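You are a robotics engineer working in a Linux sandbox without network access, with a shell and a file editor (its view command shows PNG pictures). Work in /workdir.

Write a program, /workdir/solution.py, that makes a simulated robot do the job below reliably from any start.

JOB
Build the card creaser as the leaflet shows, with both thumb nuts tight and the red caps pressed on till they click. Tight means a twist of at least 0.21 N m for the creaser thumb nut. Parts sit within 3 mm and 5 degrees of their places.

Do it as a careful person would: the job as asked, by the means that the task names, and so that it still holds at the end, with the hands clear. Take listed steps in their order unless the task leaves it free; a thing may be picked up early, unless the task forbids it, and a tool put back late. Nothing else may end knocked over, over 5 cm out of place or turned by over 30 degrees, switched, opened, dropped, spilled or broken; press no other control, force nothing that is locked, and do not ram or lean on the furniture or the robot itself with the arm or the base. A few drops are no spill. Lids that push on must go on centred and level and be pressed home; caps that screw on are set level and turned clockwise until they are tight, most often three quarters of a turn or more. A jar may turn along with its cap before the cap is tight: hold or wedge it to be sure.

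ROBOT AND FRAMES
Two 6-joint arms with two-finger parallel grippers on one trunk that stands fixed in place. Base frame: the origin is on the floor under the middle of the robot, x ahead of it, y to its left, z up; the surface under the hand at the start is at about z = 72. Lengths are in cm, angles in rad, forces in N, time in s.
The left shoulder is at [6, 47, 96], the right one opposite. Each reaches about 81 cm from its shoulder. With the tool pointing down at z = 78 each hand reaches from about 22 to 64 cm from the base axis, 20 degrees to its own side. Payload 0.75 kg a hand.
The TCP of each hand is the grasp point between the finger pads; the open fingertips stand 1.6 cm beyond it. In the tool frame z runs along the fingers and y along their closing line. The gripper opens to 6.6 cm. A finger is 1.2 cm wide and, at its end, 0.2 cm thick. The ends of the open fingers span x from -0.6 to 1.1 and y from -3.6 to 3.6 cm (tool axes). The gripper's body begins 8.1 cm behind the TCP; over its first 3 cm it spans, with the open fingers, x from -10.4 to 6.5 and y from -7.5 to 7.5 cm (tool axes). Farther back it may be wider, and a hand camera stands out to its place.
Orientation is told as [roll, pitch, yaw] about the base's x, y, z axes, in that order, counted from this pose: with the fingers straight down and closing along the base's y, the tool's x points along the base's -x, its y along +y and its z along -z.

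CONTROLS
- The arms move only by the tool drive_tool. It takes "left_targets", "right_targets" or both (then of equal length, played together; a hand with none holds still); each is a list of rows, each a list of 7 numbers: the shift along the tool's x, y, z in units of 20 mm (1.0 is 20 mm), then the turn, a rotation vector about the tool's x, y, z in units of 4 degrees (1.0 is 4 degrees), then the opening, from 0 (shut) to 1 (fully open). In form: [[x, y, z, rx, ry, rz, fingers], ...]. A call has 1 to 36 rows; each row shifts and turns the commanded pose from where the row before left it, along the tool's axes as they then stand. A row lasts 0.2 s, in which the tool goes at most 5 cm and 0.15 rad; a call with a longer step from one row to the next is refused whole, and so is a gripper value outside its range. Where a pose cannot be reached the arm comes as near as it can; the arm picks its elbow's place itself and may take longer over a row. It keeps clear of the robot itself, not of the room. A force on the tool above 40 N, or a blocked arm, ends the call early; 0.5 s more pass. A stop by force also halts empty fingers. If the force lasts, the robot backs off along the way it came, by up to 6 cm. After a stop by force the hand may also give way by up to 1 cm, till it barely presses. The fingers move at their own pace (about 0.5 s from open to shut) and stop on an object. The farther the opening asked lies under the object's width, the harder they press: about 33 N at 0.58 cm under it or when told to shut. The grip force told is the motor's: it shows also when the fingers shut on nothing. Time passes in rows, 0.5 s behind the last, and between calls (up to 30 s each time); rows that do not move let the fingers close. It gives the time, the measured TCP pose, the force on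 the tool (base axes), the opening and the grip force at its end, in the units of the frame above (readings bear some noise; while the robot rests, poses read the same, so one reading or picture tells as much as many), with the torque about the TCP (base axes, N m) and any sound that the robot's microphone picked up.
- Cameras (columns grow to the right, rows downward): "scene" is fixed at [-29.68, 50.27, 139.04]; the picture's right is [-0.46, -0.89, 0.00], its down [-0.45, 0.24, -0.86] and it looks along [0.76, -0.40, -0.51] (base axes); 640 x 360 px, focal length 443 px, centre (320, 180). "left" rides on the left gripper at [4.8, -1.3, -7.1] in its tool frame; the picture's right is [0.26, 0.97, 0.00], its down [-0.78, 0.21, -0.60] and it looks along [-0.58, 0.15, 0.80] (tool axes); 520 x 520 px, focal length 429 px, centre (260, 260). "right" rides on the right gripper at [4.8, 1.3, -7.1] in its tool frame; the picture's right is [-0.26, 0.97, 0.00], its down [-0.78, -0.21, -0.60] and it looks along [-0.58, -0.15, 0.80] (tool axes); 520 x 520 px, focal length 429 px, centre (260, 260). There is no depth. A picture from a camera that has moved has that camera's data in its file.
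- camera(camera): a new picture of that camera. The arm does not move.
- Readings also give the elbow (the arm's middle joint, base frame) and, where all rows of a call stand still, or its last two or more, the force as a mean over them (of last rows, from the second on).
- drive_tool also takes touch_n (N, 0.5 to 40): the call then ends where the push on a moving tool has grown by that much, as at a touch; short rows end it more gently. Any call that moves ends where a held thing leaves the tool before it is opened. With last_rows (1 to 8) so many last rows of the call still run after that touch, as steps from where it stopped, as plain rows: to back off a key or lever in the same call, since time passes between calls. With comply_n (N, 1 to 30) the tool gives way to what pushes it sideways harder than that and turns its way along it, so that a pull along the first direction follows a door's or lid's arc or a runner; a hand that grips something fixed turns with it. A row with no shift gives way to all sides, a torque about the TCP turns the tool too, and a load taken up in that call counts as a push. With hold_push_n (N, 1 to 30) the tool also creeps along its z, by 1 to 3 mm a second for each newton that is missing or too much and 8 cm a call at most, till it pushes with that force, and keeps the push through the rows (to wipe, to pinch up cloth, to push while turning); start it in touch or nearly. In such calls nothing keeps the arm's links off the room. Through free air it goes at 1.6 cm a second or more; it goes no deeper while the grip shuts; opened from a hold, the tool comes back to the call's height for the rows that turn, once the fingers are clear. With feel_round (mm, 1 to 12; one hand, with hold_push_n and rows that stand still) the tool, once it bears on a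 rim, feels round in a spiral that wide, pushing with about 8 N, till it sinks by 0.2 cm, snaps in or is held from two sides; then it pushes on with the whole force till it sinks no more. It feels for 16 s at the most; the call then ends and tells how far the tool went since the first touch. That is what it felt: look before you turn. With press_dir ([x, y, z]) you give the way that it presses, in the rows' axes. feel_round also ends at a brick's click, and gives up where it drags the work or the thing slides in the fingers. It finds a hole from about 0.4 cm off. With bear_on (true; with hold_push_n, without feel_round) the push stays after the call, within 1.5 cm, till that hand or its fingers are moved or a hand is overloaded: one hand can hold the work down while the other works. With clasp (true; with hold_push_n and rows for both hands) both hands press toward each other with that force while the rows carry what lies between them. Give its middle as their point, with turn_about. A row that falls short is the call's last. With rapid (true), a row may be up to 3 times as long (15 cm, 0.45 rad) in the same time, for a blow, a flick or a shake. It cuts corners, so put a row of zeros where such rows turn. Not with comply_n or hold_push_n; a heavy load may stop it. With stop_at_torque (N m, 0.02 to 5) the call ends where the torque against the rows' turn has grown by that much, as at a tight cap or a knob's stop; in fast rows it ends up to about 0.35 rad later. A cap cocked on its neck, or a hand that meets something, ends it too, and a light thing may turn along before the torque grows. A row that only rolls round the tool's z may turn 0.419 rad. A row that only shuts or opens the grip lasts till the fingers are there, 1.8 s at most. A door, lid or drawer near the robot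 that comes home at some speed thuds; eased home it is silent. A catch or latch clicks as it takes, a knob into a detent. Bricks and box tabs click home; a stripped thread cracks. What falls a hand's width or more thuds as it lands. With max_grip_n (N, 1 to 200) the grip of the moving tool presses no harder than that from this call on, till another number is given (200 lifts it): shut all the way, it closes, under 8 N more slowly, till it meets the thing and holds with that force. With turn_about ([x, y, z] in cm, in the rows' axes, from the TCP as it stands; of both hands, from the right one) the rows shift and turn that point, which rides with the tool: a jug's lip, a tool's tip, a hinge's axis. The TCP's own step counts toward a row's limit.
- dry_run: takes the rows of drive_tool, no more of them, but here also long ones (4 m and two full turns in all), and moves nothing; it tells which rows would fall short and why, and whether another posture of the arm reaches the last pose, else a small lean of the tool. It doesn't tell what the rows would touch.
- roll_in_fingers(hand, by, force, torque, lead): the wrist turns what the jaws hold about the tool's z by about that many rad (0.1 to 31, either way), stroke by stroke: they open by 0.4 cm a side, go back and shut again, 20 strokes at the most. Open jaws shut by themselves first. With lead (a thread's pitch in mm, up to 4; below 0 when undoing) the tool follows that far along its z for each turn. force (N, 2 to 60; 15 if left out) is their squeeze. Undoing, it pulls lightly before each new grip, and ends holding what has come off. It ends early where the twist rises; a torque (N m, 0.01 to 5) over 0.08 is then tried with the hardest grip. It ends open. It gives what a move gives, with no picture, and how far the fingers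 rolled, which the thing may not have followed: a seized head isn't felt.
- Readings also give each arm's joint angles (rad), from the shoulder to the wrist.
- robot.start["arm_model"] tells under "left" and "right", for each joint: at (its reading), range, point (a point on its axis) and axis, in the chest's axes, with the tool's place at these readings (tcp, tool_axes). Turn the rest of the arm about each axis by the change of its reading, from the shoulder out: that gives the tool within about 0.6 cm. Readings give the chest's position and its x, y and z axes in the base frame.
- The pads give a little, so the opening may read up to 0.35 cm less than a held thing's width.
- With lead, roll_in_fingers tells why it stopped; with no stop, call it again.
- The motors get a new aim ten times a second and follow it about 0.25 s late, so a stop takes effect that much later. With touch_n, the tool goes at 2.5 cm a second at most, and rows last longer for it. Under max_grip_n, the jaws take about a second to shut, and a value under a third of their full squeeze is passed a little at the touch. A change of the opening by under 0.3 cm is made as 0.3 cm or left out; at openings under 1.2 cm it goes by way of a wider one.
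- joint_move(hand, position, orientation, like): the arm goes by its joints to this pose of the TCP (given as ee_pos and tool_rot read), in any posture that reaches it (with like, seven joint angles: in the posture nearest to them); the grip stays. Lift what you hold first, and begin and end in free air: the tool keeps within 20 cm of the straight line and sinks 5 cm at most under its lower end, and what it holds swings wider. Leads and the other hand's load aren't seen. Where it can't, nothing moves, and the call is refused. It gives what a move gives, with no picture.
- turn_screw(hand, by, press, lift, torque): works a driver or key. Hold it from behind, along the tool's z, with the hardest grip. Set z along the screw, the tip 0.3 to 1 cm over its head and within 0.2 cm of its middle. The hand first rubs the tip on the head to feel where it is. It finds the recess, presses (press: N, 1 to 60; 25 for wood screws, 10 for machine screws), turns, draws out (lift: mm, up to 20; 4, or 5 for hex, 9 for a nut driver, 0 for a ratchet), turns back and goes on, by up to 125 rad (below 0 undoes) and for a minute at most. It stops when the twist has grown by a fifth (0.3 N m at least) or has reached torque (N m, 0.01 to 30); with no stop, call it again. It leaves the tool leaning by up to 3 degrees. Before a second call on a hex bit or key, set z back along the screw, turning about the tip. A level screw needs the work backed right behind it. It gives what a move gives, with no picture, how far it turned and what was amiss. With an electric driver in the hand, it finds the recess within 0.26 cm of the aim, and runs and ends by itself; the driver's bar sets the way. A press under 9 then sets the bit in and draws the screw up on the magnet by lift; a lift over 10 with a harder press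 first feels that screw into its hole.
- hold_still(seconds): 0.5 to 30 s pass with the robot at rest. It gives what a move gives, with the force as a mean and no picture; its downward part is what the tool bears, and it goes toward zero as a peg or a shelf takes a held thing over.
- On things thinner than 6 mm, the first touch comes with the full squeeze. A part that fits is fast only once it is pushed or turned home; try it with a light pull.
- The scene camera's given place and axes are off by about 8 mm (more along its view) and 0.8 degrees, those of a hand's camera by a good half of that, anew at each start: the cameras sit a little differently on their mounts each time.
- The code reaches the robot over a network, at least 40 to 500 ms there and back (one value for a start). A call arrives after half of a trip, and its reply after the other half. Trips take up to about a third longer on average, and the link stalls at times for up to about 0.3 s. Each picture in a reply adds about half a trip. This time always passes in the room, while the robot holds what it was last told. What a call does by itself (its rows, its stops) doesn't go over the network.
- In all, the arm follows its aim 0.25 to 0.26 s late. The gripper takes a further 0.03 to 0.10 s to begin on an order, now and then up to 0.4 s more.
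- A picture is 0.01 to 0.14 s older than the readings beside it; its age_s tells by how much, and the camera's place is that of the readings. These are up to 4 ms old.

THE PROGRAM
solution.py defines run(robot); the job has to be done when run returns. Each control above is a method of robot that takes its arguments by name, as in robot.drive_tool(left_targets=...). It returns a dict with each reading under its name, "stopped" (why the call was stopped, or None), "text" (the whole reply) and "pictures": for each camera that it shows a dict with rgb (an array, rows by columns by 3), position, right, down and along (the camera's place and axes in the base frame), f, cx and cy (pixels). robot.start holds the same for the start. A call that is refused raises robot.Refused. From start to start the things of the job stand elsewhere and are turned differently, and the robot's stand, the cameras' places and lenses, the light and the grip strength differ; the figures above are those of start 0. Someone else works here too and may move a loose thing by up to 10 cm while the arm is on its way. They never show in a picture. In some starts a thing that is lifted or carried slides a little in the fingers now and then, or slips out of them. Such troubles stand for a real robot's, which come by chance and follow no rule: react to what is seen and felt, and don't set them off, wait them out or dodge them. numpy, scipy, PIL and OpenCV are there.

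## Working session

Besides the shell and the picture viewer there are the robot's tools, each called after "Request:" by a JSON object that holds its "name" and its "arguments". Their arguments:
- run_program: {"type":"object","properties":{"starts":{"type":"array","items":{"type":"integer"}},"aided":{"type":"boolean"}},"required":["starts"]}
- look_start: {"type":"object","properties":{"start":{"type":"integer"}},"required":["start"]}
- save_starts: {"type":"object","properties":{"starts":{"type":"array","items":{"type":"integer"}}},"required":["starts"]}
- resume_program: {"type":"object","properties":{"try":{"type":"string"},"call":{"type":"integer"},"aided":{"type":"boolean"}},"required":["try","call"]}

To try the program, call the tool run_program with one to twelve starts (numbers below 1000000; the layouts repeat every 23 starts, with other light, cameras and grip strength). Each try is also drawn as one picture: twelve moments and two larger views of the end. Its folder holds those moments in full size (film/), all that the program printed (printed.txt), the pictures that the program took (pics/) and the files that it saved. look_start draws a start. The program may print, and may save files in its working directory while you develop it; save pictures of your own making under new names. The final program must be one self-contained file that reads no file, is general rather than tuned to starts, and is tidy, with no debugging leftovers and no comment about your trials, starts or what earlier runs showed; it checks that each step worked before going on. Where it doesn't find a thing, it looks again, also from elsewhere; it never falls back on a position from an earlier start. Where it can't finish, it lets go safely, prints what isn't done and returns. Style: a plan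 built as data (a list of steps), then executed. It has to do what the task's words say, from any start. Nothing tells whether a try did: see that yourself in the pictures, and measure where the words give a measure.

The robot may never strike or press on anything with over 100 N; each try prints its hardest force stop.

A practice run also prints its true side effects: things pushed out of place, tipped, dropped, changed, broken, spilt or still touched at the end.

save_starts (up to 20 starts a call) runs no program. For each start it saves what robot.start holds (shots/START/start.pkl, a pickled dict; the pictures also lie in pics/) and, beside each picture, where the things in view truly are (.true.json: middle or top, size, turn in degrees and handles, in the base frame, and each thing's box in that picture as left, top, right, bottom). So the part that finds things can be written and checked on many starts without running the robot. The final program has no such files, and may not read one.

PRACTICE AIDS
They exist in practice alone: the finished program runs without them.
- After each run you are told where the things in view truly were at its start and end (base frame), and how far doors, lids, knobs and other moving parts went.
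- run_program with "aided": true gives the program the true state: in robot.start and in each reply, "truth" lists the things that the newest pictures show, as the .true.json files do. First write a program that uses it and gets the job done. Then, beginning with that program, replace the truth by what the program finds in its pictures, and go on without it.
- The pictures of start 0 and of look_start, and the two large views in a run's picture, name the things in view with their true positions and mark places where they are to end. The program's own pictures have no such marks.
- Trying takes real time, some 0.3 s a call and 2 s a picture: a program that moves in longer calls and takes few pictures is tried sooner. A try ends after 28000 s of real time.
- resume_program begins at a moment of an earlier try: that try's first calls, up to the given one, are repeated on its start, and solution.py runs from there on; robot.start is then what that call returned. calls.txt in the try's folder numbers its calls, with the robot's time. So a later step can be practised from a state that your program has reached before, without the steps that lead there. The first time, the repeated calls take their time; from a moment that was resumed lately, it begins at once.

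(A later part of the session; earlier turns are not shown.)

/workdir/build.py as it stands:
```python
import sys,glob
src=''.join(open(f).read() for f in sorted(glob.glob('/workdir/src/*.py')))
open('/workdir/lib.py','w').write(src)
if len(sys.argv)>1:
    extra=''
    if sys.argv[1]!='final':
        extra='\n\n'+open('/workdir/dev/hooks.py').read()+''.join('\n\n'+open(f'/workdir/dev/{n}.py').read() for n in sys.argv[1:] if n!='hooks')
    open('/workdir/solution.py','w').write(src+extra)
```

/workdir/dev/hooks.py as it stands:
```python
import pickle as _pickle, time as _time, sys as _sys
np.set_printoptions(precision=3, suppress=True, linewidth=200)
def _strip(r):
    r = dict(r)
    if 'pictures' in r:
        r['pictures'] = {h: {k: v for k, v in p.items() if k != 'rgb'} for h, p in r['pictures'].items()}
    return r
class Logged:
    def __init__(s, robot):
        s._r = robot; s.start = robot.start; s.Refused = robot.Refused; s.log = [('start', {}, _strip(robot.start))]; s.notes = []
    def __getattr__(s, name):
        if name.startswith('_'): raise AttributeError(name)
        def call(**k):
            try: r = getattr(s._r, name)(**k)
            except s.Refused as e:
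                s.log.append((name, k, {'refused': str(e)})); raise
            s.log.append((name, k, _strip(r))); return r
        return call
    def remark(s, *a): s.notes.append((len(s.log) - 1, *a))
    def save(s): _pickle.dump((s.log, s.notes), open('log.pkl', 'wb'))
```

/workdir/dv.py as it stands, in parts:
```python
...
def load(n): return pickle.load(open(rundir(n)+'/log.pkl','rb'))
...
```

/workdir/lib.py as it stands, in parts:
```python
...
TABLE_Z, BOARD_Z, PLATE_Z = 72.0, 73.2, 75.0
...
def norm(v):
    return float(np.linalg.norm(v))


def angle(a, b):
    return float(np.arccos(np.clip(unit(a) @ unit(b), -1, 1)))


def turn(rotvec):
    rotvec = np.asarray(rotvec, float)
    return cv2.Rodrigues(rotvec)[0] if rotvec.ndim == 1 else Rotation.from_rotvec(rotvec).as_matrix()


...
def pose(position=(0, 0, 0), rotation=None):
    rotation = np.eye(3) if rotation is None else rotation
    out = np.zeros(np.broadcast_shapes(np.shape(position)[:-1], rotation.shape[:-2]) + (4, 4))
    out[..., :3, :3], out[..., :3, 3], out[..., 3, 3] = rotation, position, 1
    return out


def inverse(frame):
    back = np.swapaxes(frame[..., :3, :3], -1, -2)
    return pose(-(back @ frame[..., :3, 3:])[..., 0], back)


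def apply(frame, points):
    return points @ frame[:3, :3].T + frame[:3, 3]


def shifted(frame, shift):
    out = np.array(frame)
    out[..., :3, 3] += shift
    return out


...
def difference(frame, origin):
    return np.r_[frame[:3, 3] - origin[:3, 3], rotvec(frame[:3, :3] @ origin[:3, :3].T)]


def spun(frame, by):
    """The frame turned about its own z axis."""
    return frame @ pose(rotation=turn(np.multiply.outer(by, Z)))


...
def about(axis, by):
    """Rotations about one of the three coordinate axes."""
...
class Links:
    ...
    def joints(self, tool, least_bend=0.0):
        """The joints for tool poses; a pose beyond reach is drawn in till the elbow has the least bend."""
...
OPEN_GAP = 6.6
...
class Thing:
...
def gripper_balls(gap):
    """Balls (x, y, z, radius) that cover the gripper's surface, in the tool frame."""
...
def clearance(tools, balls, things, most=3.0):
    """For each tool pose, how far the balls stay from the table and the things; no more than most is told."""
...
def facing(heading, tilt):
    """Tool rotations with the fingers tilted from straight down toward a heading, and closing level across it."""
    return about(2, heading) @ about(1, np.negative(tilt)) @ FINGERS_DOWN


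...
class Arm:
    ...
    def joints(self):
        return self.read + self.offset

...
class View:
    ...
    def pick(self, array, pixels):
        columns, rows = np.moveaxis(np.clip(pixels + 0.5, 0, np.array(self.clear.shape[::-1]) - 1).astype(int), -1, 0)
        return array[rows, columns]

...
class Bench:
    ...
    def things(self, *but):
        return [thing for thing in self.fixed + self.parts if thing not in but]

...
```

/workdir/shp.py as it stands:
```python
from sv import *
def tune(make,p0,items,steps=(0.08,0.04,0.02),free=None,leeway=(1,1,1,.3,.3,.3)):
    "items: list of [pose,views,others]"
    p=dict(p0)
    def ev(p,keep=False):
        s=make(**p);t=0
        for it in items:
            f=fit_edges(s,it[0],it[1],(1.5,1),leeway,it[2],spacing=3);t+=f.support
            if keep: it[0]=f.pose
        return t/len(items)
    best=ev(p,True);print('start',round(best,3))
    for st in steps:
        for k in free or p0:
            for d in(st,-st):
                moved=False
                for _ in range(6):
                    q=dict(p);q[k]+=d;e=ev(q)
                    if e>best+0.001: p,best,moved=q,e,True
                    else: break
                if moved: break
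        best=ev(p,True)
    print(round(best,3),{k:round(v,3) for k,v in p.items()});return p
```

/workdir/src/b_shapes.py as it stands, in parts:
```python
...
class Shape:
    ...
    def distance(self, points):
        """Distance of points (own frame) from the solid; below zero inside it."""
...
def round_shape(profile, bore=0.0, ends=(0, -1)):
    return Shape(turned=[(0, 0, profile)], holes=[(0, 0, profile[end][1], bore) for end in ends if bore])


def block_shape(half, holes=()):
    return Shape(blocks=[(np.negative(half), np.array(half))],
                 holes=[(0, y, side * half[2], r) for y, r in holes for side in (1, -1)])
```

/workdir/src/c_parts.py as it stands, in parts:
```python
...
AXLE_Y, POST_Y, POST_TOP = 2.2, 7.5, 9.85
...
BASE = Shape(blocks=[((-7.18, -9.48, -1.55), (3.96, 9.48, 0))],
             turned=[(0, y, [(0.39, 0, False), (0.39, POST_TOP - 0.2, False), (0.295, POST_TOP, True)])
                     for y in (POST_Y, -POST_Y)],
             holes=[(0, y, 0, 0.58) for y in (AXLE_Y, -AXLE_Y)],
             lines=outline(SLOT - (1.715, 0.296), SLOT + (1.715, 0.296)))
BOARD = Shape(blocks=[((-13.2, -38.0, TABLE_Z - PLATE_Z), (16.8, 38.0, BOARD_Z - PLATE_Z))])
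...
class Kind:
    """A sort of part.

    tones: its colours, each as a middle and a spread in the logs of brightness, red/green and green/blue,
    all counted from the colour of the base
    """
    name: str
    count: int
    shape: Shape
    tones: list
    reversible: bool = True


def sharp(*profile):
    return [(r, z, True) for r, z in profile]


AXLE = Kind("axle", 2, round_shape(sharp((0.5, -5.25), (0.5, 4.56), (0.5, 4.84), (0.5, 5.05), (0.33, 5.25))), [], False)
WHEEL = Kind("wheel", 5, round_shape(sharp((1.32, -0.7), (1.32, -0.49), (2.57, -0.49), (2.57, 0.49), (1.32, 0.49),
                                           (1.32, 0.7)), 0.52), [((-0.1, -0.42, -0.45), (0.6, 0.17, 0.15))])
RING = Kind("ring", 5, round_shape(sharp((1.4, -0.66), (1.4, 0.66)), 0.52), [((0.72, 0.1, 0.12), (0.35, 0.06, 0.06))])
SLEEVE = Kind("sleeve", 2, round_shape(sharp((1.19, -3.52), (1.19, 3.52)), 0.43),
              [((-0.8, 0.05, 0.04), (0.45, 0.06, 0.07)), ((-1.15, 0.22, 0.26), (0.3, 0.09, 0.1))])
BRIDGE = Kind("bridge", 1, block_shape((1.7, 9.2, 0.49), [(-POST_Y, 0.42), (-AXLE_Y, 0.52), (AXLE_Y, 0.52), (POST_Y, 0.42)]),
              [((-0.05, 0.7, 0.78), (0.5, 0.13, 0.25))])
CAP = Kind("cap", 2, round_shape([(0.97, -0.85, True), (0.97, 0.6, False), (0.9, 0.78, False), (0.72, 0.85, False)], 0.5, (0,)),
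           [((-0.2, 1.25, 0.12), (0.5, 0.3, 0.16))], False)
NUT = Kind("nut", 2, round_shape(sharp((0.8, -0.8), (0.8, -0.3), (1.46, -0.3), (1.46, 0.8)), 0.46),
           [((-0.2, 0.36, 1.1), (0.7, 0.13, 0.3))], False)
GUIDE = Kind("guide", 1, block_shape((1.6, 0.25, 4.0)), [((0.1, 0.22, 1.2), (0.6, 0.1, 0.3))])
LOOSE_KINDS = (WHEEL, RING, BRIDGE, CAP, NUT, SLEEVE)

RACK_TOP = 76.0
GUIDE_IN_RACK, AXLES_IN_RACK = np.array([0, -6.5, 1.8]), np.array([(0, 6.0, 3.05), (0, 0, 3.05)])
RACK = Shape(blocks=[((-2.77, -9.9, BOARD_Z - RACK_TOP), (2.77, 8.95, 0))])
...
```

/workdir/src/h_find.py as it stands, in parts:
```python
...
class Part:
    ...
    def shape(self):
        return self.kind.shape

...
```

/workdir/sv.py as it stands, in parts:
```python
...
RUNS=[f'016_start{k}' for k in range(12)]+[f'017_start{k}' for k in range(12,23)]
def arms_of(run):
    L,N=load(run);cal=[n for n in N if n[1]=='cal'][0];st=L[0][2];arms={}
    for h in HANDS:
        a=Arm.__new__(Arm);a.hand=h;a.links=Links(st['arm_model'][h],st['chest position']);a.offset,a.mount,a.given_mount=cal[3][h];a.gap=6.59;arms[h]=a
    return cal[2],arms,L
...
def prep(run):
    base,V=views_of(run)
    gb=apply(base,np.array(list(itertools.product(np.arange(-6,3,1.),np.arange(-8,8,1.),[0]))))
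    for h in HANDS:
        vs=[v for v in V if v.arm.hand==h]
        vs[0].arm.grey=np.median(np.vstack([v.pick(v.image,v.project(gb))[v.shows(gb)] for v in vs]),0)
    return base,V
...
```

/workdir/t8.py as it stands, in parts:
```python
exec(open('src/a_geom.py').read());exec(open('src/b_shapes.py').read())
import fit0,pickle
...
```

```bash
cd /workdir
python3 - <<'E'
s=open('src/c_parts.py').read()
s=s.replace('''    all counted from the colour of the base
    """''','''    all counted from the colour of the base
    levels: the heights on its axis at which it may be gripped, the best first; the fingers close along its y
    rights_itself: the lean from which it settles upright when it is let go
    """''')
s=s.replace('''    reversible: bool = True
''','''    levels: tuple = (0,)
    rights_itself: float = 0.0
    reversible: bool = True

    @property
    def width(self):
        return 2 * self.shape.half[1]

    @property
    def height(self):
        return 2 * self.shape.half[2]

    @property
    def spins(self):
        """The turns about its axis that leave it looking the same."""
        return np.radians(np.arange(0, 360, 15 if self.shape.turned else 180))
''')
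a=s.index('AXLE = Kind');b=s.index('LOOSE_KINDS')
s=s[:a]+'''AXLE = Kind("axle", 2, round_shape(sharp((0.5, -5.25), (0.5, 4.56), (0.5, 4.84), (0.5, 5.05), (0.33, 5.25))),
            [], levels=(0, 2), reversible=False)
WHEEL = Kind("wheel", 5, round_shape(sharp((1.32, -0.7), (1.32, -0.49), (2.57, -0.49), (2.57, 0.49), (1.32, 0.49),
                                           (1.32, 0.7)), 0.52),
             [((-0.1, -0.42, -0.45), (0.6, 0.17, 0.15))], rights_itself=0.55)
RING = Kind("ring", 5, round_shape(sharp((1.4, -0.66), (1.4, 0.66)), 0.52),
            [((0.72, 0.1, 0.12), (0.35, 0.06, 0.06))], rights_itself=0.7)
SLEEVE = Kind("sleeve", 2, round_shape(sharp((1.19, -3.52), (1.19, 3.52)), 0.43),
              [((-0.8, 0.05, 0.04), (0.45, 0.06, 0.07)), ((-1.15, 0.22, 0.26), (0.3, 0.09, 0.1))], levels=(1.2, 2.4))
BRIDGE = Kind("bridge", 1, block_shape((9.2, 1.7, 0.49), [(-POST_Y, 0.42), (-AXLE_Y, 0.52), (AXLE_Y, 0.52), (POST_Y, 0.42)]),
              [((-0.05, 0.7, 0.78), (0.5, 0.13, 0.25))])
CAP = Kind("cap", 2, round_shape([(0.97, -0.85, True), (0.97, 0.6, False), (0.9, 0.78, False), (0.72, 0.85, False)], 0.5, (0,)),
           [((-0.2, 1.25, 0.12), (0.5, 0.3, 0.16))], rights_itself=0.36, reversible=False)
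NUT = Kind("nut", 2, round_shape(sharp((0.8, -0.8), (0.8, -0.3), (1.46, -0.3), (1.46, 0.8)), 0.46),
           [((-0.2, 0.36, 1.1), (0.7, 0.13, 0.3))], levels=(0.25,), rights_itself=0.36, reversible=False)
GUIDE = Kind("guide", 1, block_shape((1.6, 0.25, 4.0)), [((0.1, 0.22, 1.2), (0.6, 0.1, 0.3))], levels=(1, 2.5))
'''+s[b:]
open('src/c_parts.py','w').write(s)
s=open('src/b_shapes.py').read()
s=s.replace("holes=[(0, y, side * half[2], r) for y, r in holes for side in (1, -1)])","holes=[(x, 0, side * half[2], r) for x, r in holes for side in (1, -1)])").rstrip('\n')+'\n'
open('src/b_shapes.py','w').write(s)
E
cat > src/i_plan.py <<'E'


# ---------------------------------------------------------------- planning grips

FINGER_TIP = np.array([0.337, 0, 1.6])
TILTS = np.radians(np.arange(-140, 141, 10))
DEPTHS = (1.0, 0.7, 0.5, 0.35, 0.2, 0.1)
HOVER = 4.5
FLIP = pose(rotation=about(0, np.pi))


@dataclass
class Seat:
    """Where a part is to end. It goes on from above: at first touch it is entry cm higher than at the end."""
    pose: np.ndarray
    entry: float


def open_gap(kind, play=1.8):
    return round(min(kind.width + play, OPEN_GAP), 1)


def backed(tools, by):
    """Tool poses drawn back along their fingers."""
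    return shifted(tools, -np.asarray(by)[..., None] * tools[..., :3, 2])


@functools.cache
def grips(kind):
    """Tool poses in a part's frame, with the fingertips at its axis, and what speaks against each."""
    poses = np.array([pose(level * Z, facing(0, tilt)) @ pose(-FINGER_TIP) for level in kind.levels for tilt in TILTS])
    costs = np.add.outer(0.3 * np.arange(len(kind.levels)), 0.3 * (TILTS < -0.1)).ravel()
    balls = gripper_balls(open_gap(kind))
    body = balls[balls[:, 2] < -7]
    room = np.array([(kind.shape.distance(apply(backed(grip, -1), body[:, :3])) - body[:, 3]).min() for grip in poses])
    return poses[room > 0.3], costs[room > 0.3]


def posture_cost(links, *stations):
    """How awkward it is for an arm to pass through these poses; the first is the one that it works at."""
    lean, roll = np.arccos(np.clip(-stations[0][..., 2, 2], -1, 1)), np.abs(stations[0][..., 2, 1])
    strain = np.max([links.strain(links.joints(tools)) for tools in stations], 0)
    return np.where((lean < 1.15) & (roll < 0.65), strain + lean ** 2 + 3 * roll ** 2, np.inf)


def room_cost(room):
    return np.where(room > 0.12, 3 * np.maximum(0.8 - room, 0) ** 2, np.inf)


def pick_options(links, kind, place, things, wanted=True):
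    """For each of the kind's grips, the cost of the best way to take it from a place, and that tool pose."""
    poses, costs = grips(kind)
    frames = np.concatenate([spun(place @ side, kind.spins) for side in (pose(), FLIP)[:1 + kind.reversible]])
    tools = frames @ poses[:, None]
    cost = posture_cost(links, backed(tools, -0.5), shifted(tools, 4 * Z)) + np.where(wanted, costs, np.inf)[:, None]
    balls, left = gripper_balls(open_gap(kind)), np.isfinite(cost)
    tips, body = balls[balls[:, 2] > 0], balls[balls[:, 2] <= 0]
    for depth in DEPTHS:
        fits = np.zeros_like(left)
        fits[left] = clearance(backed(tools[left], -depth), tips, things, 1) > 0.15
        tools[fits], left = backed(tools[fits], -depth), left & ~fits
        cost[fits] += 3 * max(0.5 - depth, 0) ** 2
    cost[left] = np.inf
    for back in (0, HOVER / 2, HOVER):
        left = np.isfinite(cost)
        cost[left] += room_cost(clearance(backed(tools[left], back), balls if back else body, things, 1))
    best = np.arange(len(poses)), cost.argmin(1)
    return cost[best], tools[best]


def seat_options(links, kind, seat, poses, things):
    """For each grip, the cost of the best way to bring a part to its seat, that tool pose, and how far over it to let go."""
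    tools = spun(seat.pose, kind.spins) @ poses[:, None]
    cost = posture_cost(links, tools, shifted(tools, (seat.entry + 2.5) * Z))
    balls, drop = gripper_balls(open_gap(kind, 0.8)), np.zeros(cost.shape)
    heights = np.linspace(seat.entry + 2, 0, int(seat.entry) + 3)
    going = np.isfinite(cost)
    for height, above in zip(heights, np.r_[np.inf, heights]):
        room = np.full(cost.shape, np.inf)
        room[going] = clearance(shifted(tools[going], height * Z), balls, things, 1)
        stopped = room < 0.12
        drop[stopped], going = above, going & ~stopped
        cost[going] += room_cost(room[going]) / len(heights) * 3
    may_drop = seat.entry - kind.height if kind in (WHEEL, RING, SLEEVE) else 0
    cost = np.where(drop <= max(may_drop, 0), cost + 0.5 * drop, np.inf)
    best = np.arange(len(poses)), cost.argmin(1)
    return cost[best], tools[best], drop[best]
E
python3 build.py
cat > t27.py <<'E'
from sv import *
import pickle,time,sys
R=pickle.load(open('found.pkl','rb'));K={k.name:k for k in LOOSE_KINDS}
def world(k):
    run=RUNS[k];base,arms,_=arms_of(run);base=shifted(base,0.2*Z)
    rack=R[run]['rack'][0][0]
    parts=[Part(AXLE,rack@pose(a)) for a in AXLES_IN_RACK]+[Part(GUIDE,rack@pose(GUIDE_IN_RACK))]
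    for n,kind in K.items(): parts+=[Part(kind,spun(p,np.pi/2) if kind is BRIDGE else p,s) for p,s in R[run][n][:kind.count]]
    return base,arms,[Thing(BOARD,base),Thing(BASE,base),Thing(RACK,rack)],parts
if __name__=='__main__':
    base,arms,fixed,parts=world(int(sys.argv[1]))
    for p in parts:
        s=f'{p.kind.name:7s}{(p.centre-base[:3,3]).round()} tilt {np.degrees(angle(p.axis,Z)):.0f}';t=time.time()
        for h,a in arms.items():
            c,tools=pick_options(a.links,p.kind,p.pose,fixed+[q for q in parts if q is not p])
            g=grips(p.kind)[0];ph=np.degrees(np.arctan2(g[:,0,2],-g[:,2,2]))[np.isfinite(c)].round().astype(int)
            s+=f'  {h} {c.min():.2f} {(int(ph.min()),int(ph.max())) if len(ph) else ""}'
        print(s,f'{time.time()-t:.2f}s')
    for kind,seat in((AXLE,Seat(base@pose((0,2.2,3.75)),1.5)),(WHEEL,Seat(base@pose((0,2.2,.7)),9)),(RING,Seat(base@pose((0,-2.2,.7)),9))):
        ax=[Part(AXLE,base@pose((0,y,3.75))) for y in(2.2,-2.2)] if kind is not AXLE else []
        for h,a in arms.items():
            t=time.time();g=grips(kind)[0];c,tools,drop=seat_options(a.links,kind,seat,backed(g,-.5),fixed+ax+parts[2:]);ph=np.degrees(np.arctan2(g[:,0,2],-g[:,2,2])).round().astype(int)
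            print(kind.name,h,[(int(p),round(float(x),1),round(float(d),1)) for p,x,d in zip(ph,c,drop) if np.isfinite(x)][:12],f'{time.time()-t:.2f}s')
E
python3 t27.py 0
```

```text
axle   [ 11. -18.   4.] tilt 0  left inf   right 0.00 (-60, 60) 0.11s
axle   [ 11. -24.   4.] tilt 0  left inf   right 0.00 (-60, 60) 0.11s
guide  [ 11. -31.   3.] tilt 0  left inf   right 0.00 (-30, 30) 0.03s
wheel  [ 3. 35. -1.] tilt 0  left 0.02 (-140, 140)  right inf  0.08s
wheel  [-8. 33. -1.] tilt 0  left 0.00 (-140, 140)  right inf  0.10s
wheel  [ 3. 18. -1.] tilt 0  left 0.12 (-140, 140)  right inf  0.06s
wheel  [-8. 25. -1.] tilt 0  left 0.00 (-140, 140)  right 2.94 (-130, 50) 0.09s
wheel  [-12.  -2.  -1.] tilt 1  left 0.45 (-140, 140)  right 0.00 (-140, 140) 0.11s
ring   [14. 18. -1.] tilt 1  left 0.77 (-140, 140)  right inf  0.04s
ring   [16. 28. -1.] tilt 1  left 0.49 (-140, 140)  right inf  0.04s
ring   [-5. 14. -1.] tilt 1  left 0.10 (-140, 140)  right 0.81 (-140, 140) 0.08s
ring   [ 7.  3. -1.] tilt 1  left inf   right inf  0.03s
ring   [-14.  35.  -1.] tilt 39  left 0.01 (-140, 140)  right inf  0.06s
bridge [18. -5. -2.] tilt 22  left inf   right inf  0.02s
cap    [ -7. -38.  -1.] tilt 1  left inf   right 0.00 (-40, 60) 0.07s
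cap    [ 17. -31.  -1.] tilt 1  left inf   right 0.48 (-20, 20) 0.04s
nut    [-14. -30.  -2.] tilt 54  left inf   right 0.32 (-70, 90) 0.03s
nut    [-14. -13.  -1.] tilt 90  left inf   right 0.15 (-130, 130) 0.03s
sleeve [  3. -30.   2.] tilt 0  left inf   right 0.00 (-140, 140) 0.16s
sleeve [ -2. -19.   2.] tilt 0  left inf   right 0.00 (-140, 140) 0.14s
axle left [(-60, 1.8, 0.0), (-50, 1.2, 0.0), (-40, 0.9, 0.0), (-30, 1.3, 0.0), (30, 1.4, 0.0), (40, 1.0, 0.0), (50, 1.2, 0.0), (60, 1.8, 0.0), (-60, 1.6, 0.0), (-50, 1.1, 0.0), (-40, 0.8, 0.0), (-30, 0.8, 0.0)] 0.05s
axle right [(-60, 1.5, 0.0), (-50, 1.0, 0.0), (-40, 0.7, 0.0), (-30, 0.4, 0.0), (-20, 0.2, 0.0), (-10, 0.2, 0.0), (0, 0.3, 0.0), (10, 0.0, 0.0), (20, 0.1, 0.0), (30, 0.4, 0.0), (40, 0.7, 0.0), (50, 1.1, 0.0)] 0.13s
wheel left [(-60, 4.2, 4.0), (-50, 3.4, 4.0), (-40, 2.7, 3.0), (-30, 2.5, 3.0), (30, 2.7, 4.0), (40, 2.8, 4.0), (50, 3.4, 3.0), (60, 3.7, 3.0)] 0.05s
wheel right [(-60, 4.8, 3.0), (-50, 4.6, 7.0), (-40, 3.7, 6.0), (-30, 2.3, 3.0), (-20, 1.6, 2.0), (-10, 1.0, 1.0), (0, 1.3, 1.0), (10, 1.1, 2.0), (20, 1.4, 2.0), (30, 1.8, 2.0), (40, 3.6, 5.0), (50, 4.8, 6.0)] 0.13s
ring left [(-50, 5.5, 7.0), (-40, 4.4, 6.0), (40, 4.8, 7.0)] 0.03s
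ring right [(-60, 4.3, 5.0), (-50, 2.2, 2.0), (-40, 1.3, 1.0), (-30, 2.3, 1.0), (-20, 1.8, 3.0), (-10, 1.2, 2.0), (0, 0.8, 1.0), (10, 1.3, 2.0), (20, 2.0, 3.0), (30, 2.6, 4.0), (40, 2.2, 1.0), (50, 1.8, 1.0)] 0.19s
```

```bash
cd /workdir; cat > t28.py <<'E'
from t27 import *
base,arms,fixed,parts=world(int(sys.argv[1]))
for j in map(int,sys.argv[2:]):
  p=parts[j];kind=p.kind;things=fixed+[q for q in parts if q is not p];print(kind.name,difference(p.pose,base))
  for h,a in arms.items():
    poses,_=grips(kind);tools=(spun(p.pose,kind.spins)@poses[:,None]).reshape(-1,4,4)
    c=posture_cost(a.links,backed(tools,-.5),shifted(tools,4*Z));ok=np.flatnonzero(np.isfinite(c));print(h,len(ok))
    for k in ok[np.argsort(c[ok])][:8]:
        t=backed(tools[k:k+1],-.3);B=gripper_balls(open_gap(kind))
        r=[clearance(t,B,[th],1)[0] for th in things];i=np.argmin(r);b=B[np.argmin([clearance(t,B[m:m+1],[things[i]],1)[0] for m in range(len(B))])]
        print('  ',t[0,:3,2].round(2),round(c[k],2),i,round(r[i],2),b)
E
python3 t28.py 0 11 13
```

```text
ring [ 7.061  3.027 -1.189  0.011  0.012  0.001]
left 13
   [ 0.45 -0.45 -0.78] 1.34 1 -0.62 [  1.   -2.5 -10.2   1. ]
   [ 0.31 -0.55 -0.78] 1.41 1 -0.83 [  0.52  -3.75 -10.2    0.6 ]
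   [ 0.31 -0.55 -0.78] 1.51 1 -0.75 [-1.56  3.75 -7.8   0.6 ]
   [ 0.55 -0.31 -0.78] 1.62 1 -0.93 [ -1.     -0.833 -10.2     1.   ]
   [ 0.55 -0.31 -0.78] 1.66 1 -0.66 [  1.      0.833 -10.2     1.   ]
   [ 0.19 -0.73 -0.65] 1.94 1 -0.73 [ 1.262 -3.452 -0.6    0.11 ]
   [ 0.19 -0.73 -0.65] 1.96 0 -1.59 [-10.4    -0.767  -9.3     1.   ]
   [ 0.66 -0.38 -0.65] 2.03 1 -0.88 [ 6.4 -2.2 -7.1  0.6]
right 60
   [ 0.23  0.25 -0.94] 0.37 1 -0.17 [-1.56  7.5  -9.    0.6 ]
   [ 0.42  0.26 -0.87] 0.38 1 -0.89 [-0.52  7.5  -7.8   0.6 ]
   [ 0.29  0.18 -0.94] 0.39 1 -0.76 [ 0.52  7.5  -9.    0.6 ]
   [ 0.24  0.44 -0.86] 0.39 1 -0.33 [1.127 3.138 0.1   0.075]
   [ 0.34  0.36 -0.87] 0.41 1 -0.17 [-2.6  7.5 -7.8  0.6]
   [ 0.16  0.31 -0.94] 0.44 1 -0.26 [1.127 3.138 0.1   0.075]
   [ 0.47  0.14 -0.87] 0.44 1 -0.88 [ 1.56  6.25 -7.8   0.6 ]
   [ 0.32  0.1  -0.94] 0.52 1 -0.91 [ 2.6   6.25 -9.    0.6 ]
bridge [17.831 -5.042 -1.693  0.319  0.294  1.642]
left 0
right 0
```

```bash
cd /workdir; cat > t29.py <<'E'
from t27 import *
def one(k):
    base,arms,fixed,parts=world(k);s=f'{k} base {base[:2,3].round()}'
    built=[Part(AXLE,base@pose((0,y,3.75))) for y in(2.2,-2.2)]
    stack=[Thing(round_shape(sharp((2.57,0),(2.57,7))),base@pose((0,y,0))) for y in(2.2,-2.2)]
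    for j,p in enumerate(parts):
        extra=[] if p.kind is AXLE else built if p.kind in(RING,WHEEL) else built+stack
        oth=[q for q in parts if q is not p]
        c=min(pick_options(a.links,p.kind,p.pose,fixed+extra+oth)[0].min() for a in arms.values())
        if c>2.2:
            c0=min(pick_options(a.links,p.kind,p.pose,fixed+oth)[0].min() for a in arms.values())
            c1=min(pick_options(a.links,p.kind,p.pose,fixed)[0].min() for a in arms.values())
            d=inverse(base)@p.pose
            s+=f'\n    {j} {p.kind.name} {d[:3,3].round(1)} axis {d[:3,0 if p.kind is BRIDGE else 2].round(2)} {c:.1f} early {c0:.1f} alone {c1:.1f}'
    return s
from multiprocessing import Pool
with Pool(2) as P:
    for s in P.imap(one,range(23)):
        if '\n' in s: print(s)
E
export OMP_NUM_THREADS=1 OPENBLAS_NUM_THREADS=1; python3 t29.py
```

```text
0 base [45. -8.]
    11 ring [ 7.1  3.  -1.2] axis [ 0.01 -0.01  1.  ] inf early inf alone inf
    13 bridge [17.8 -5.  -1.7] axis [-0.09  1.    0.03] inf early inf alone inf
2 base [ 40. -13.]
    12 ring [18.7 11.9 -1.7] axis [1.   0.03 0.03] inf early inf alone inf
3 base [46.  1.]
    13 bridge [15.8  2.4 -1.4] axis [-0.98 -0.22  0.  ] inf early inf alone inf
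    16 nut [11.6 -5.3 -1. ] axis [-0.01  0.    1.  ] inf early 0.9 alone 0.9
4 base [35.  2.]
    14 cap [20.2 -8.8 -2.1] axis [ 0.03  0.01 -1.  ] 2.3 early 2.3 alone 1.5
5 base [51.  8.]
    10 ring [16.6  2.  -1.2] axis [0. 0. 1.] 4.3 early 4.3 alone 3.0
    13 bridge [10.9 -1.  -1.3] axis [-0.  1.  0.] inf early inf alone inf
8 base [50. -3.]
    13 bridge [17.5 -6.6 -1.4] axis [-0.98 -0.12  0.13] inf early inf alone inf
    16 nut [ 16.8 -25.5  -1.2] axis [ 0.01 -0.02  1.  ] inf early inf alone 0.5
10 base [41. -3.]
    13 bridge [17.  -0.3 -1.4] axis [-0.48  0.87  0.1 ] inf early inf alone inf
13 base [ 45. -13.]
    13 bridge [16.8 -3.4 -1.3] axis [-0.78  0.63  0.  ] inf early inf alone inf
    15 cap [ 16.2 -22.9  -0.9] axis [ 0.01 -0.03  1.  ] 2.3 early 2.3 alone 0.0
19 base [40. -8.]
    12 ring [17.6  8.7 -1.5] axis [0.62 0.   0.78] 2.6 early 2.6 alone 2.4
    13 bridge [10.9 -0.9 -1.3] axis [-0.  1. -0.] inf early inf alone 0.8
20 base [46. -3.]
    8 ring [15.4  4.2 -1.2] axis [ 0.01 -0.01  1.  ] inf early inf alone inf
    13 bridge [17.3 -5.9 -1.3] axis [-0.98  0.15  0.12] inf early inf alone inf
21 base [40. -3.]
    9 ring [ 7.5  2.7 -1.2] axis [0.01 0.   1.  ] 2.3 early 1.5 alone 1.5
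    13 bridge [16.6 -4.7 -1.3] axis [-0.26 -0.97  0.  ] inf early inf alone 2.8
22 base [40.  2.]
    13 bridge [10.9 -1.1 -1.3] axis [ 0.01  1.   -0.  ] inf early inf alone inf
```

```bash
cd /workdir; python3 - <<'E'
s=open('src/c_parts.py').read()
s=s.replace("levels: the heights on its axis at which it may be gripped, the best first; the fingers close along its y","holds: the points (x, z) at which it may be gripped, the best first; the fingers close along its y")
s=s.replace("levels: tuple = (0,)","holds: tuple = ((0, 0), (0, 0.3))").replace("levels=(0, 2)","holds=((0, 0), (0, 2))").replace("levels=(1.2, 2.4)","holds=((0, 1.2), (0, 2.4))").replace("levels=(0.25,)","holds=((0, 0.2), (0, 0.45))").replace("levels=(1, 2.5)","holds=((0, 1), (0, 2.5))")
s=s.replace("[((-0.05, 0.7, 0.78), (0.5, 0.13, 0.25))])","[((-0.05, 0.7, 0.78), (0.5, 0.13, 0.25))], holds=((0, 0.25), (2, 0.25), (-2, 0.25), (4, 0.25), (-4, 0.25)))")
open('src/c_parts.py','w').write(s)
s=open('src/i_plan.py').read()
a=s.index('@functools.cache\ndef grips');b=s.index('def posture_cost')
s=s[:a]+'''@functools.cache
def grips(kind):
    """Tool poses in a part's frame, with the fingertips just at a hold, and what speaks against each."""
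    poses = np.array([pose((x, 0, z), facing(0, tilt)) @ pose(-FINGER_TIP) for x, z in kind.holds for tilt in TILTS])
    costs = np.add.outer(0.3 * np.arange(len(kind.holds)), 0.3 * (TILTS < -0.1)).ravel()
    balls = gripper_balls(open_gap(kind))
    body = balls[balls[:, 2] < -7]
    room = np.array([(kind.shape.distance(apply(backed(grip, -1), body[:, :3])) - body[:, 3]).min() for grip in poses])
    return poses[room > 0.3], costs[room > 0.3]


'''+s[b:]
a=s.index('def pick_options');b=s.index('def seat_options')
s=s[:a]+'''@dataclass
class Pick:
    """A way to take a part: the tool's pose, the opening to come with, and which of the kind's grips results."""
    cost: float
    tool: np.ndarray
    gap: float
    grip: int


def picks_at(links, kind, place, things, play, skew):
    """The best pick for each grip, with so much play between the open fingers and the hand turned by skew."""
    poses, costs = grips(kind)
    holds = (poses @ pose(FINGER_TIP))[:, :3, 3]
    poses = pose(holds, turn(skew)) @ pose(-holds) @ poses
    frames = np.concatenate([spun(place @ side, kind.spins) for side in (pose(), FLIP)[:1 + kind.reversible]])
    tools = frames @ poses[:, None]
    cost = posture_cost(links, backed(tools, -0.5), shifted(tools, 4 * Z)) + costs[:, None]
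    gap = open_gap(kind, play + 3 * norm(skew))
    balls, left = gripper_balls(gap), np.isfinite(cost)
    for depth in DEPTHS:
        pads = [(backed(poses, -depth) @ pose(FINGER_TIP + (0, side * (kind.width / 2 - 0.25), -0.1)))[:, :3, 3] for side in (1, -1)]
        fits = left & (np.max([kind.shape.distance(pad) for pad in pads], 0) < -0.04)[:, None]
        fits[fits] = clearance(backed(tools[fits], -depth), balls[balls[:, 2] > 0], things, 1) > 0.12
        tools[fits], left = backed(tools[fits], -depth), left & ~fits
        cost[fits] += 3 * max(0.5 - depth, 0) ** 2
    cost[left] = np.inf
    for back in (0, HOVER / 2, HOVER):
        left = np.isfinite(cost)
        cost[left] += room_cost(clearance(backed(tools[left], back), balls[balls[:, 2] <= (2 if back else 0)], things, 1))
    extra = 0.5 * (1.8 - play) + 4 * norm(skew)
    return [Pick(cost[grip, k] + extra, tools[grip, k], gap, grip) for grip, k in enumerate(cost.argmin(1))
            if np.isfinite(cost[grip, k])]


def pick_options(links, kind, place, things, thorough=True):
    """The ways to take a part from a place; narrow openings and skewed grips come in only where no easy way is."""
    skews = [way * by * X for way in (1, -1) for by in (0.2, 0.4)]
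    if kind is BRIDGE:
        skews = [(roll, 0, way * by) for way in (1, -1) for by in (0.2, 0.4, 0.6) for roll in (0, 0.12, -0.12)]
    picks = []
    for tier in [[(1.8, 0 * X)], [(0.9, 0 * X)], [(0.9, skew) for skew in skews]][:3 if thorough else 1]:
        if min([pick.cost for pick in picks], default=np.inf) > 1.8:
            picks += [pick for play, skew in tier for pick in picks_at(links, kind, place, things, play, np.array(skew))]
    return picks


'''+s[b:]
open('src/i_plan.py','w').write(s)
s=open('t29.py').read()
s=s.replace("def one(k):","def best(arms,p,things): return min([q.cost for a in arms.values() for q in pick_options(a.links,p.kind,p.pose,things)],default=np.inf)\ndef one(k):")
import re
s=re.sub(r"min\(pick_options\(a.links,p.kind,p.pose,([a-z+]+)\)\[0\].min\(\) for a in arms.values\(\)\)",r"best(arms,p,\1)",s).replace('c>2.2','c>2.5')
open('t29.py','w').write(s)
E
python3 build.py; export OMP_NUM_THREADS=1 OPENBLAS_NUM_THREADS=1; time python3 t29.py
```

```text
0 base [45. -8.]
    11 ring [ 7.1  3.  -1.2] axis [ 0.01 -0.01  1.  ] 4.6 early 2.0 alone 2.0
    13 bridge [17.8 -5.  -1.7] axis [-0.09  1.    0.03] inf early inf alone inf
2 base [ 40. -13.]
    12 ring [18.7 11.9 -1.7] axis [1.   0.03 0.03] 4.0 early 4.0 alone 4.0
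3 base [46.  1.]
    13 bridge [15.8  2.4 -1.4] axis [-0.98 -0.22  0.  ] inf early inf alone inf
    16 nut [11.6 -5.3 -1. ] axis [-0.01  0.    1.  ] 2.7 early 0.9 alone 0.9
5 base [51.  8.]
    10 ring [16.6  2.  -1.2] axis [0. 0. 1.] 4.0 early 4.0 alone 2.7
    13 bridge [10.9 -1.  -1.3] axis [-0.  1.  0.] 4.2 early 4.2 alone 4.2
8 base [50. -3.]
    13 bridge [17.5 -6.6 -1.4] axis [-0.98 -0.12  0.13] 4.0 early 4.0 alone 3.7
    16 nut [ 16.8 -25.5  -1.2] axis [ 0.01 -0.02  1.  ] inf early inf alone 0.6
10 base [41. -3.]
    13 bridge [17.  -0.3 -1.4] axis [-0.48  0.87  0.1 ] 3.4 early 3.4 alone 2.7
13 base [ 45. -13.]
    13 bridge [16.8 -3.4 -1.3] axis [-0.78  0.63  0.  ] 3.0 early 3.0 alone 3.0
19 base [40. -8.]
    13 bridge [10.9 -0.9 -1.3] axis [-0.  1. -0.] 2.6 early 1.7 alone 0.4
20 base [46. -3.]
    8 ring [15.4  4.2 -1.2] axis [ 0.01 -0.01  1.  ] 3.8 early 3.8 alone 3.8
    13 bridge [17.3 -5.9 -1.3] axis [-0.98  0.15  0.12] 3.0 early 3.0 alone 3.0
real	0m42.051s
user	1m22.270s
sys	0m0.444s
```

```bash
cd /workdir; ls; wc -l src/*.py dev/*.py; cat build.py
```

```text
build.py
dev
dv.py
exp_lib.py
fit0.py
found.pkl
kin.py
lib.py
mont.py
pics
plot.py
runs
shots
shp.py
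solution.py
src
start0
sv.py
t1.py
t10.py
t11.py
t12.py
t13.py
t14.py
t15.py
t16.py
t17.py
t18.py
t19.py
t2.py
t20.py
t21.py
t22.py
t23.py
t24.py
t25.py
t26.py
t27.py
t28.py
t29.py
t3.py
t4.py
t5.py
t6.py
t7.py
t7b.py
t8.py
truth.pkl
v
   99 src/a_geom.py
  114 src/b_shapes.py
   79 src/c_parts.py
   65 src/d_links.py
   81 src/d_room.py
  108 src/e_arm.py
  145 src/f_view.py
   99 src/g_calibrate.py
  166 src/h_find.py
  112 src/i_plan.py
   99 src/m_bench.py
   15 dev/ctl.py
   20 dev/hooks.py
   10 dev/survey.py
 1212 total
import sys,glob
src=''.join(open(f).read() for f in sorted(glob.glob('/workdir/src/*.py')))
open('/workdir/lib.py','w').write(src)
if len(sys.argv)>1:
    extra=''
    if sys.argv[1]!='final':
        extra='\n\n'+open('/workdir/dev/hooks.py').read()+''.join('\n\n'+open(f'/workdir/dev/{n}.py').read() for n in sys.argv[1:] if n!='hooks')
    open('/workdir/solution.py','w').write(src+extra)
```

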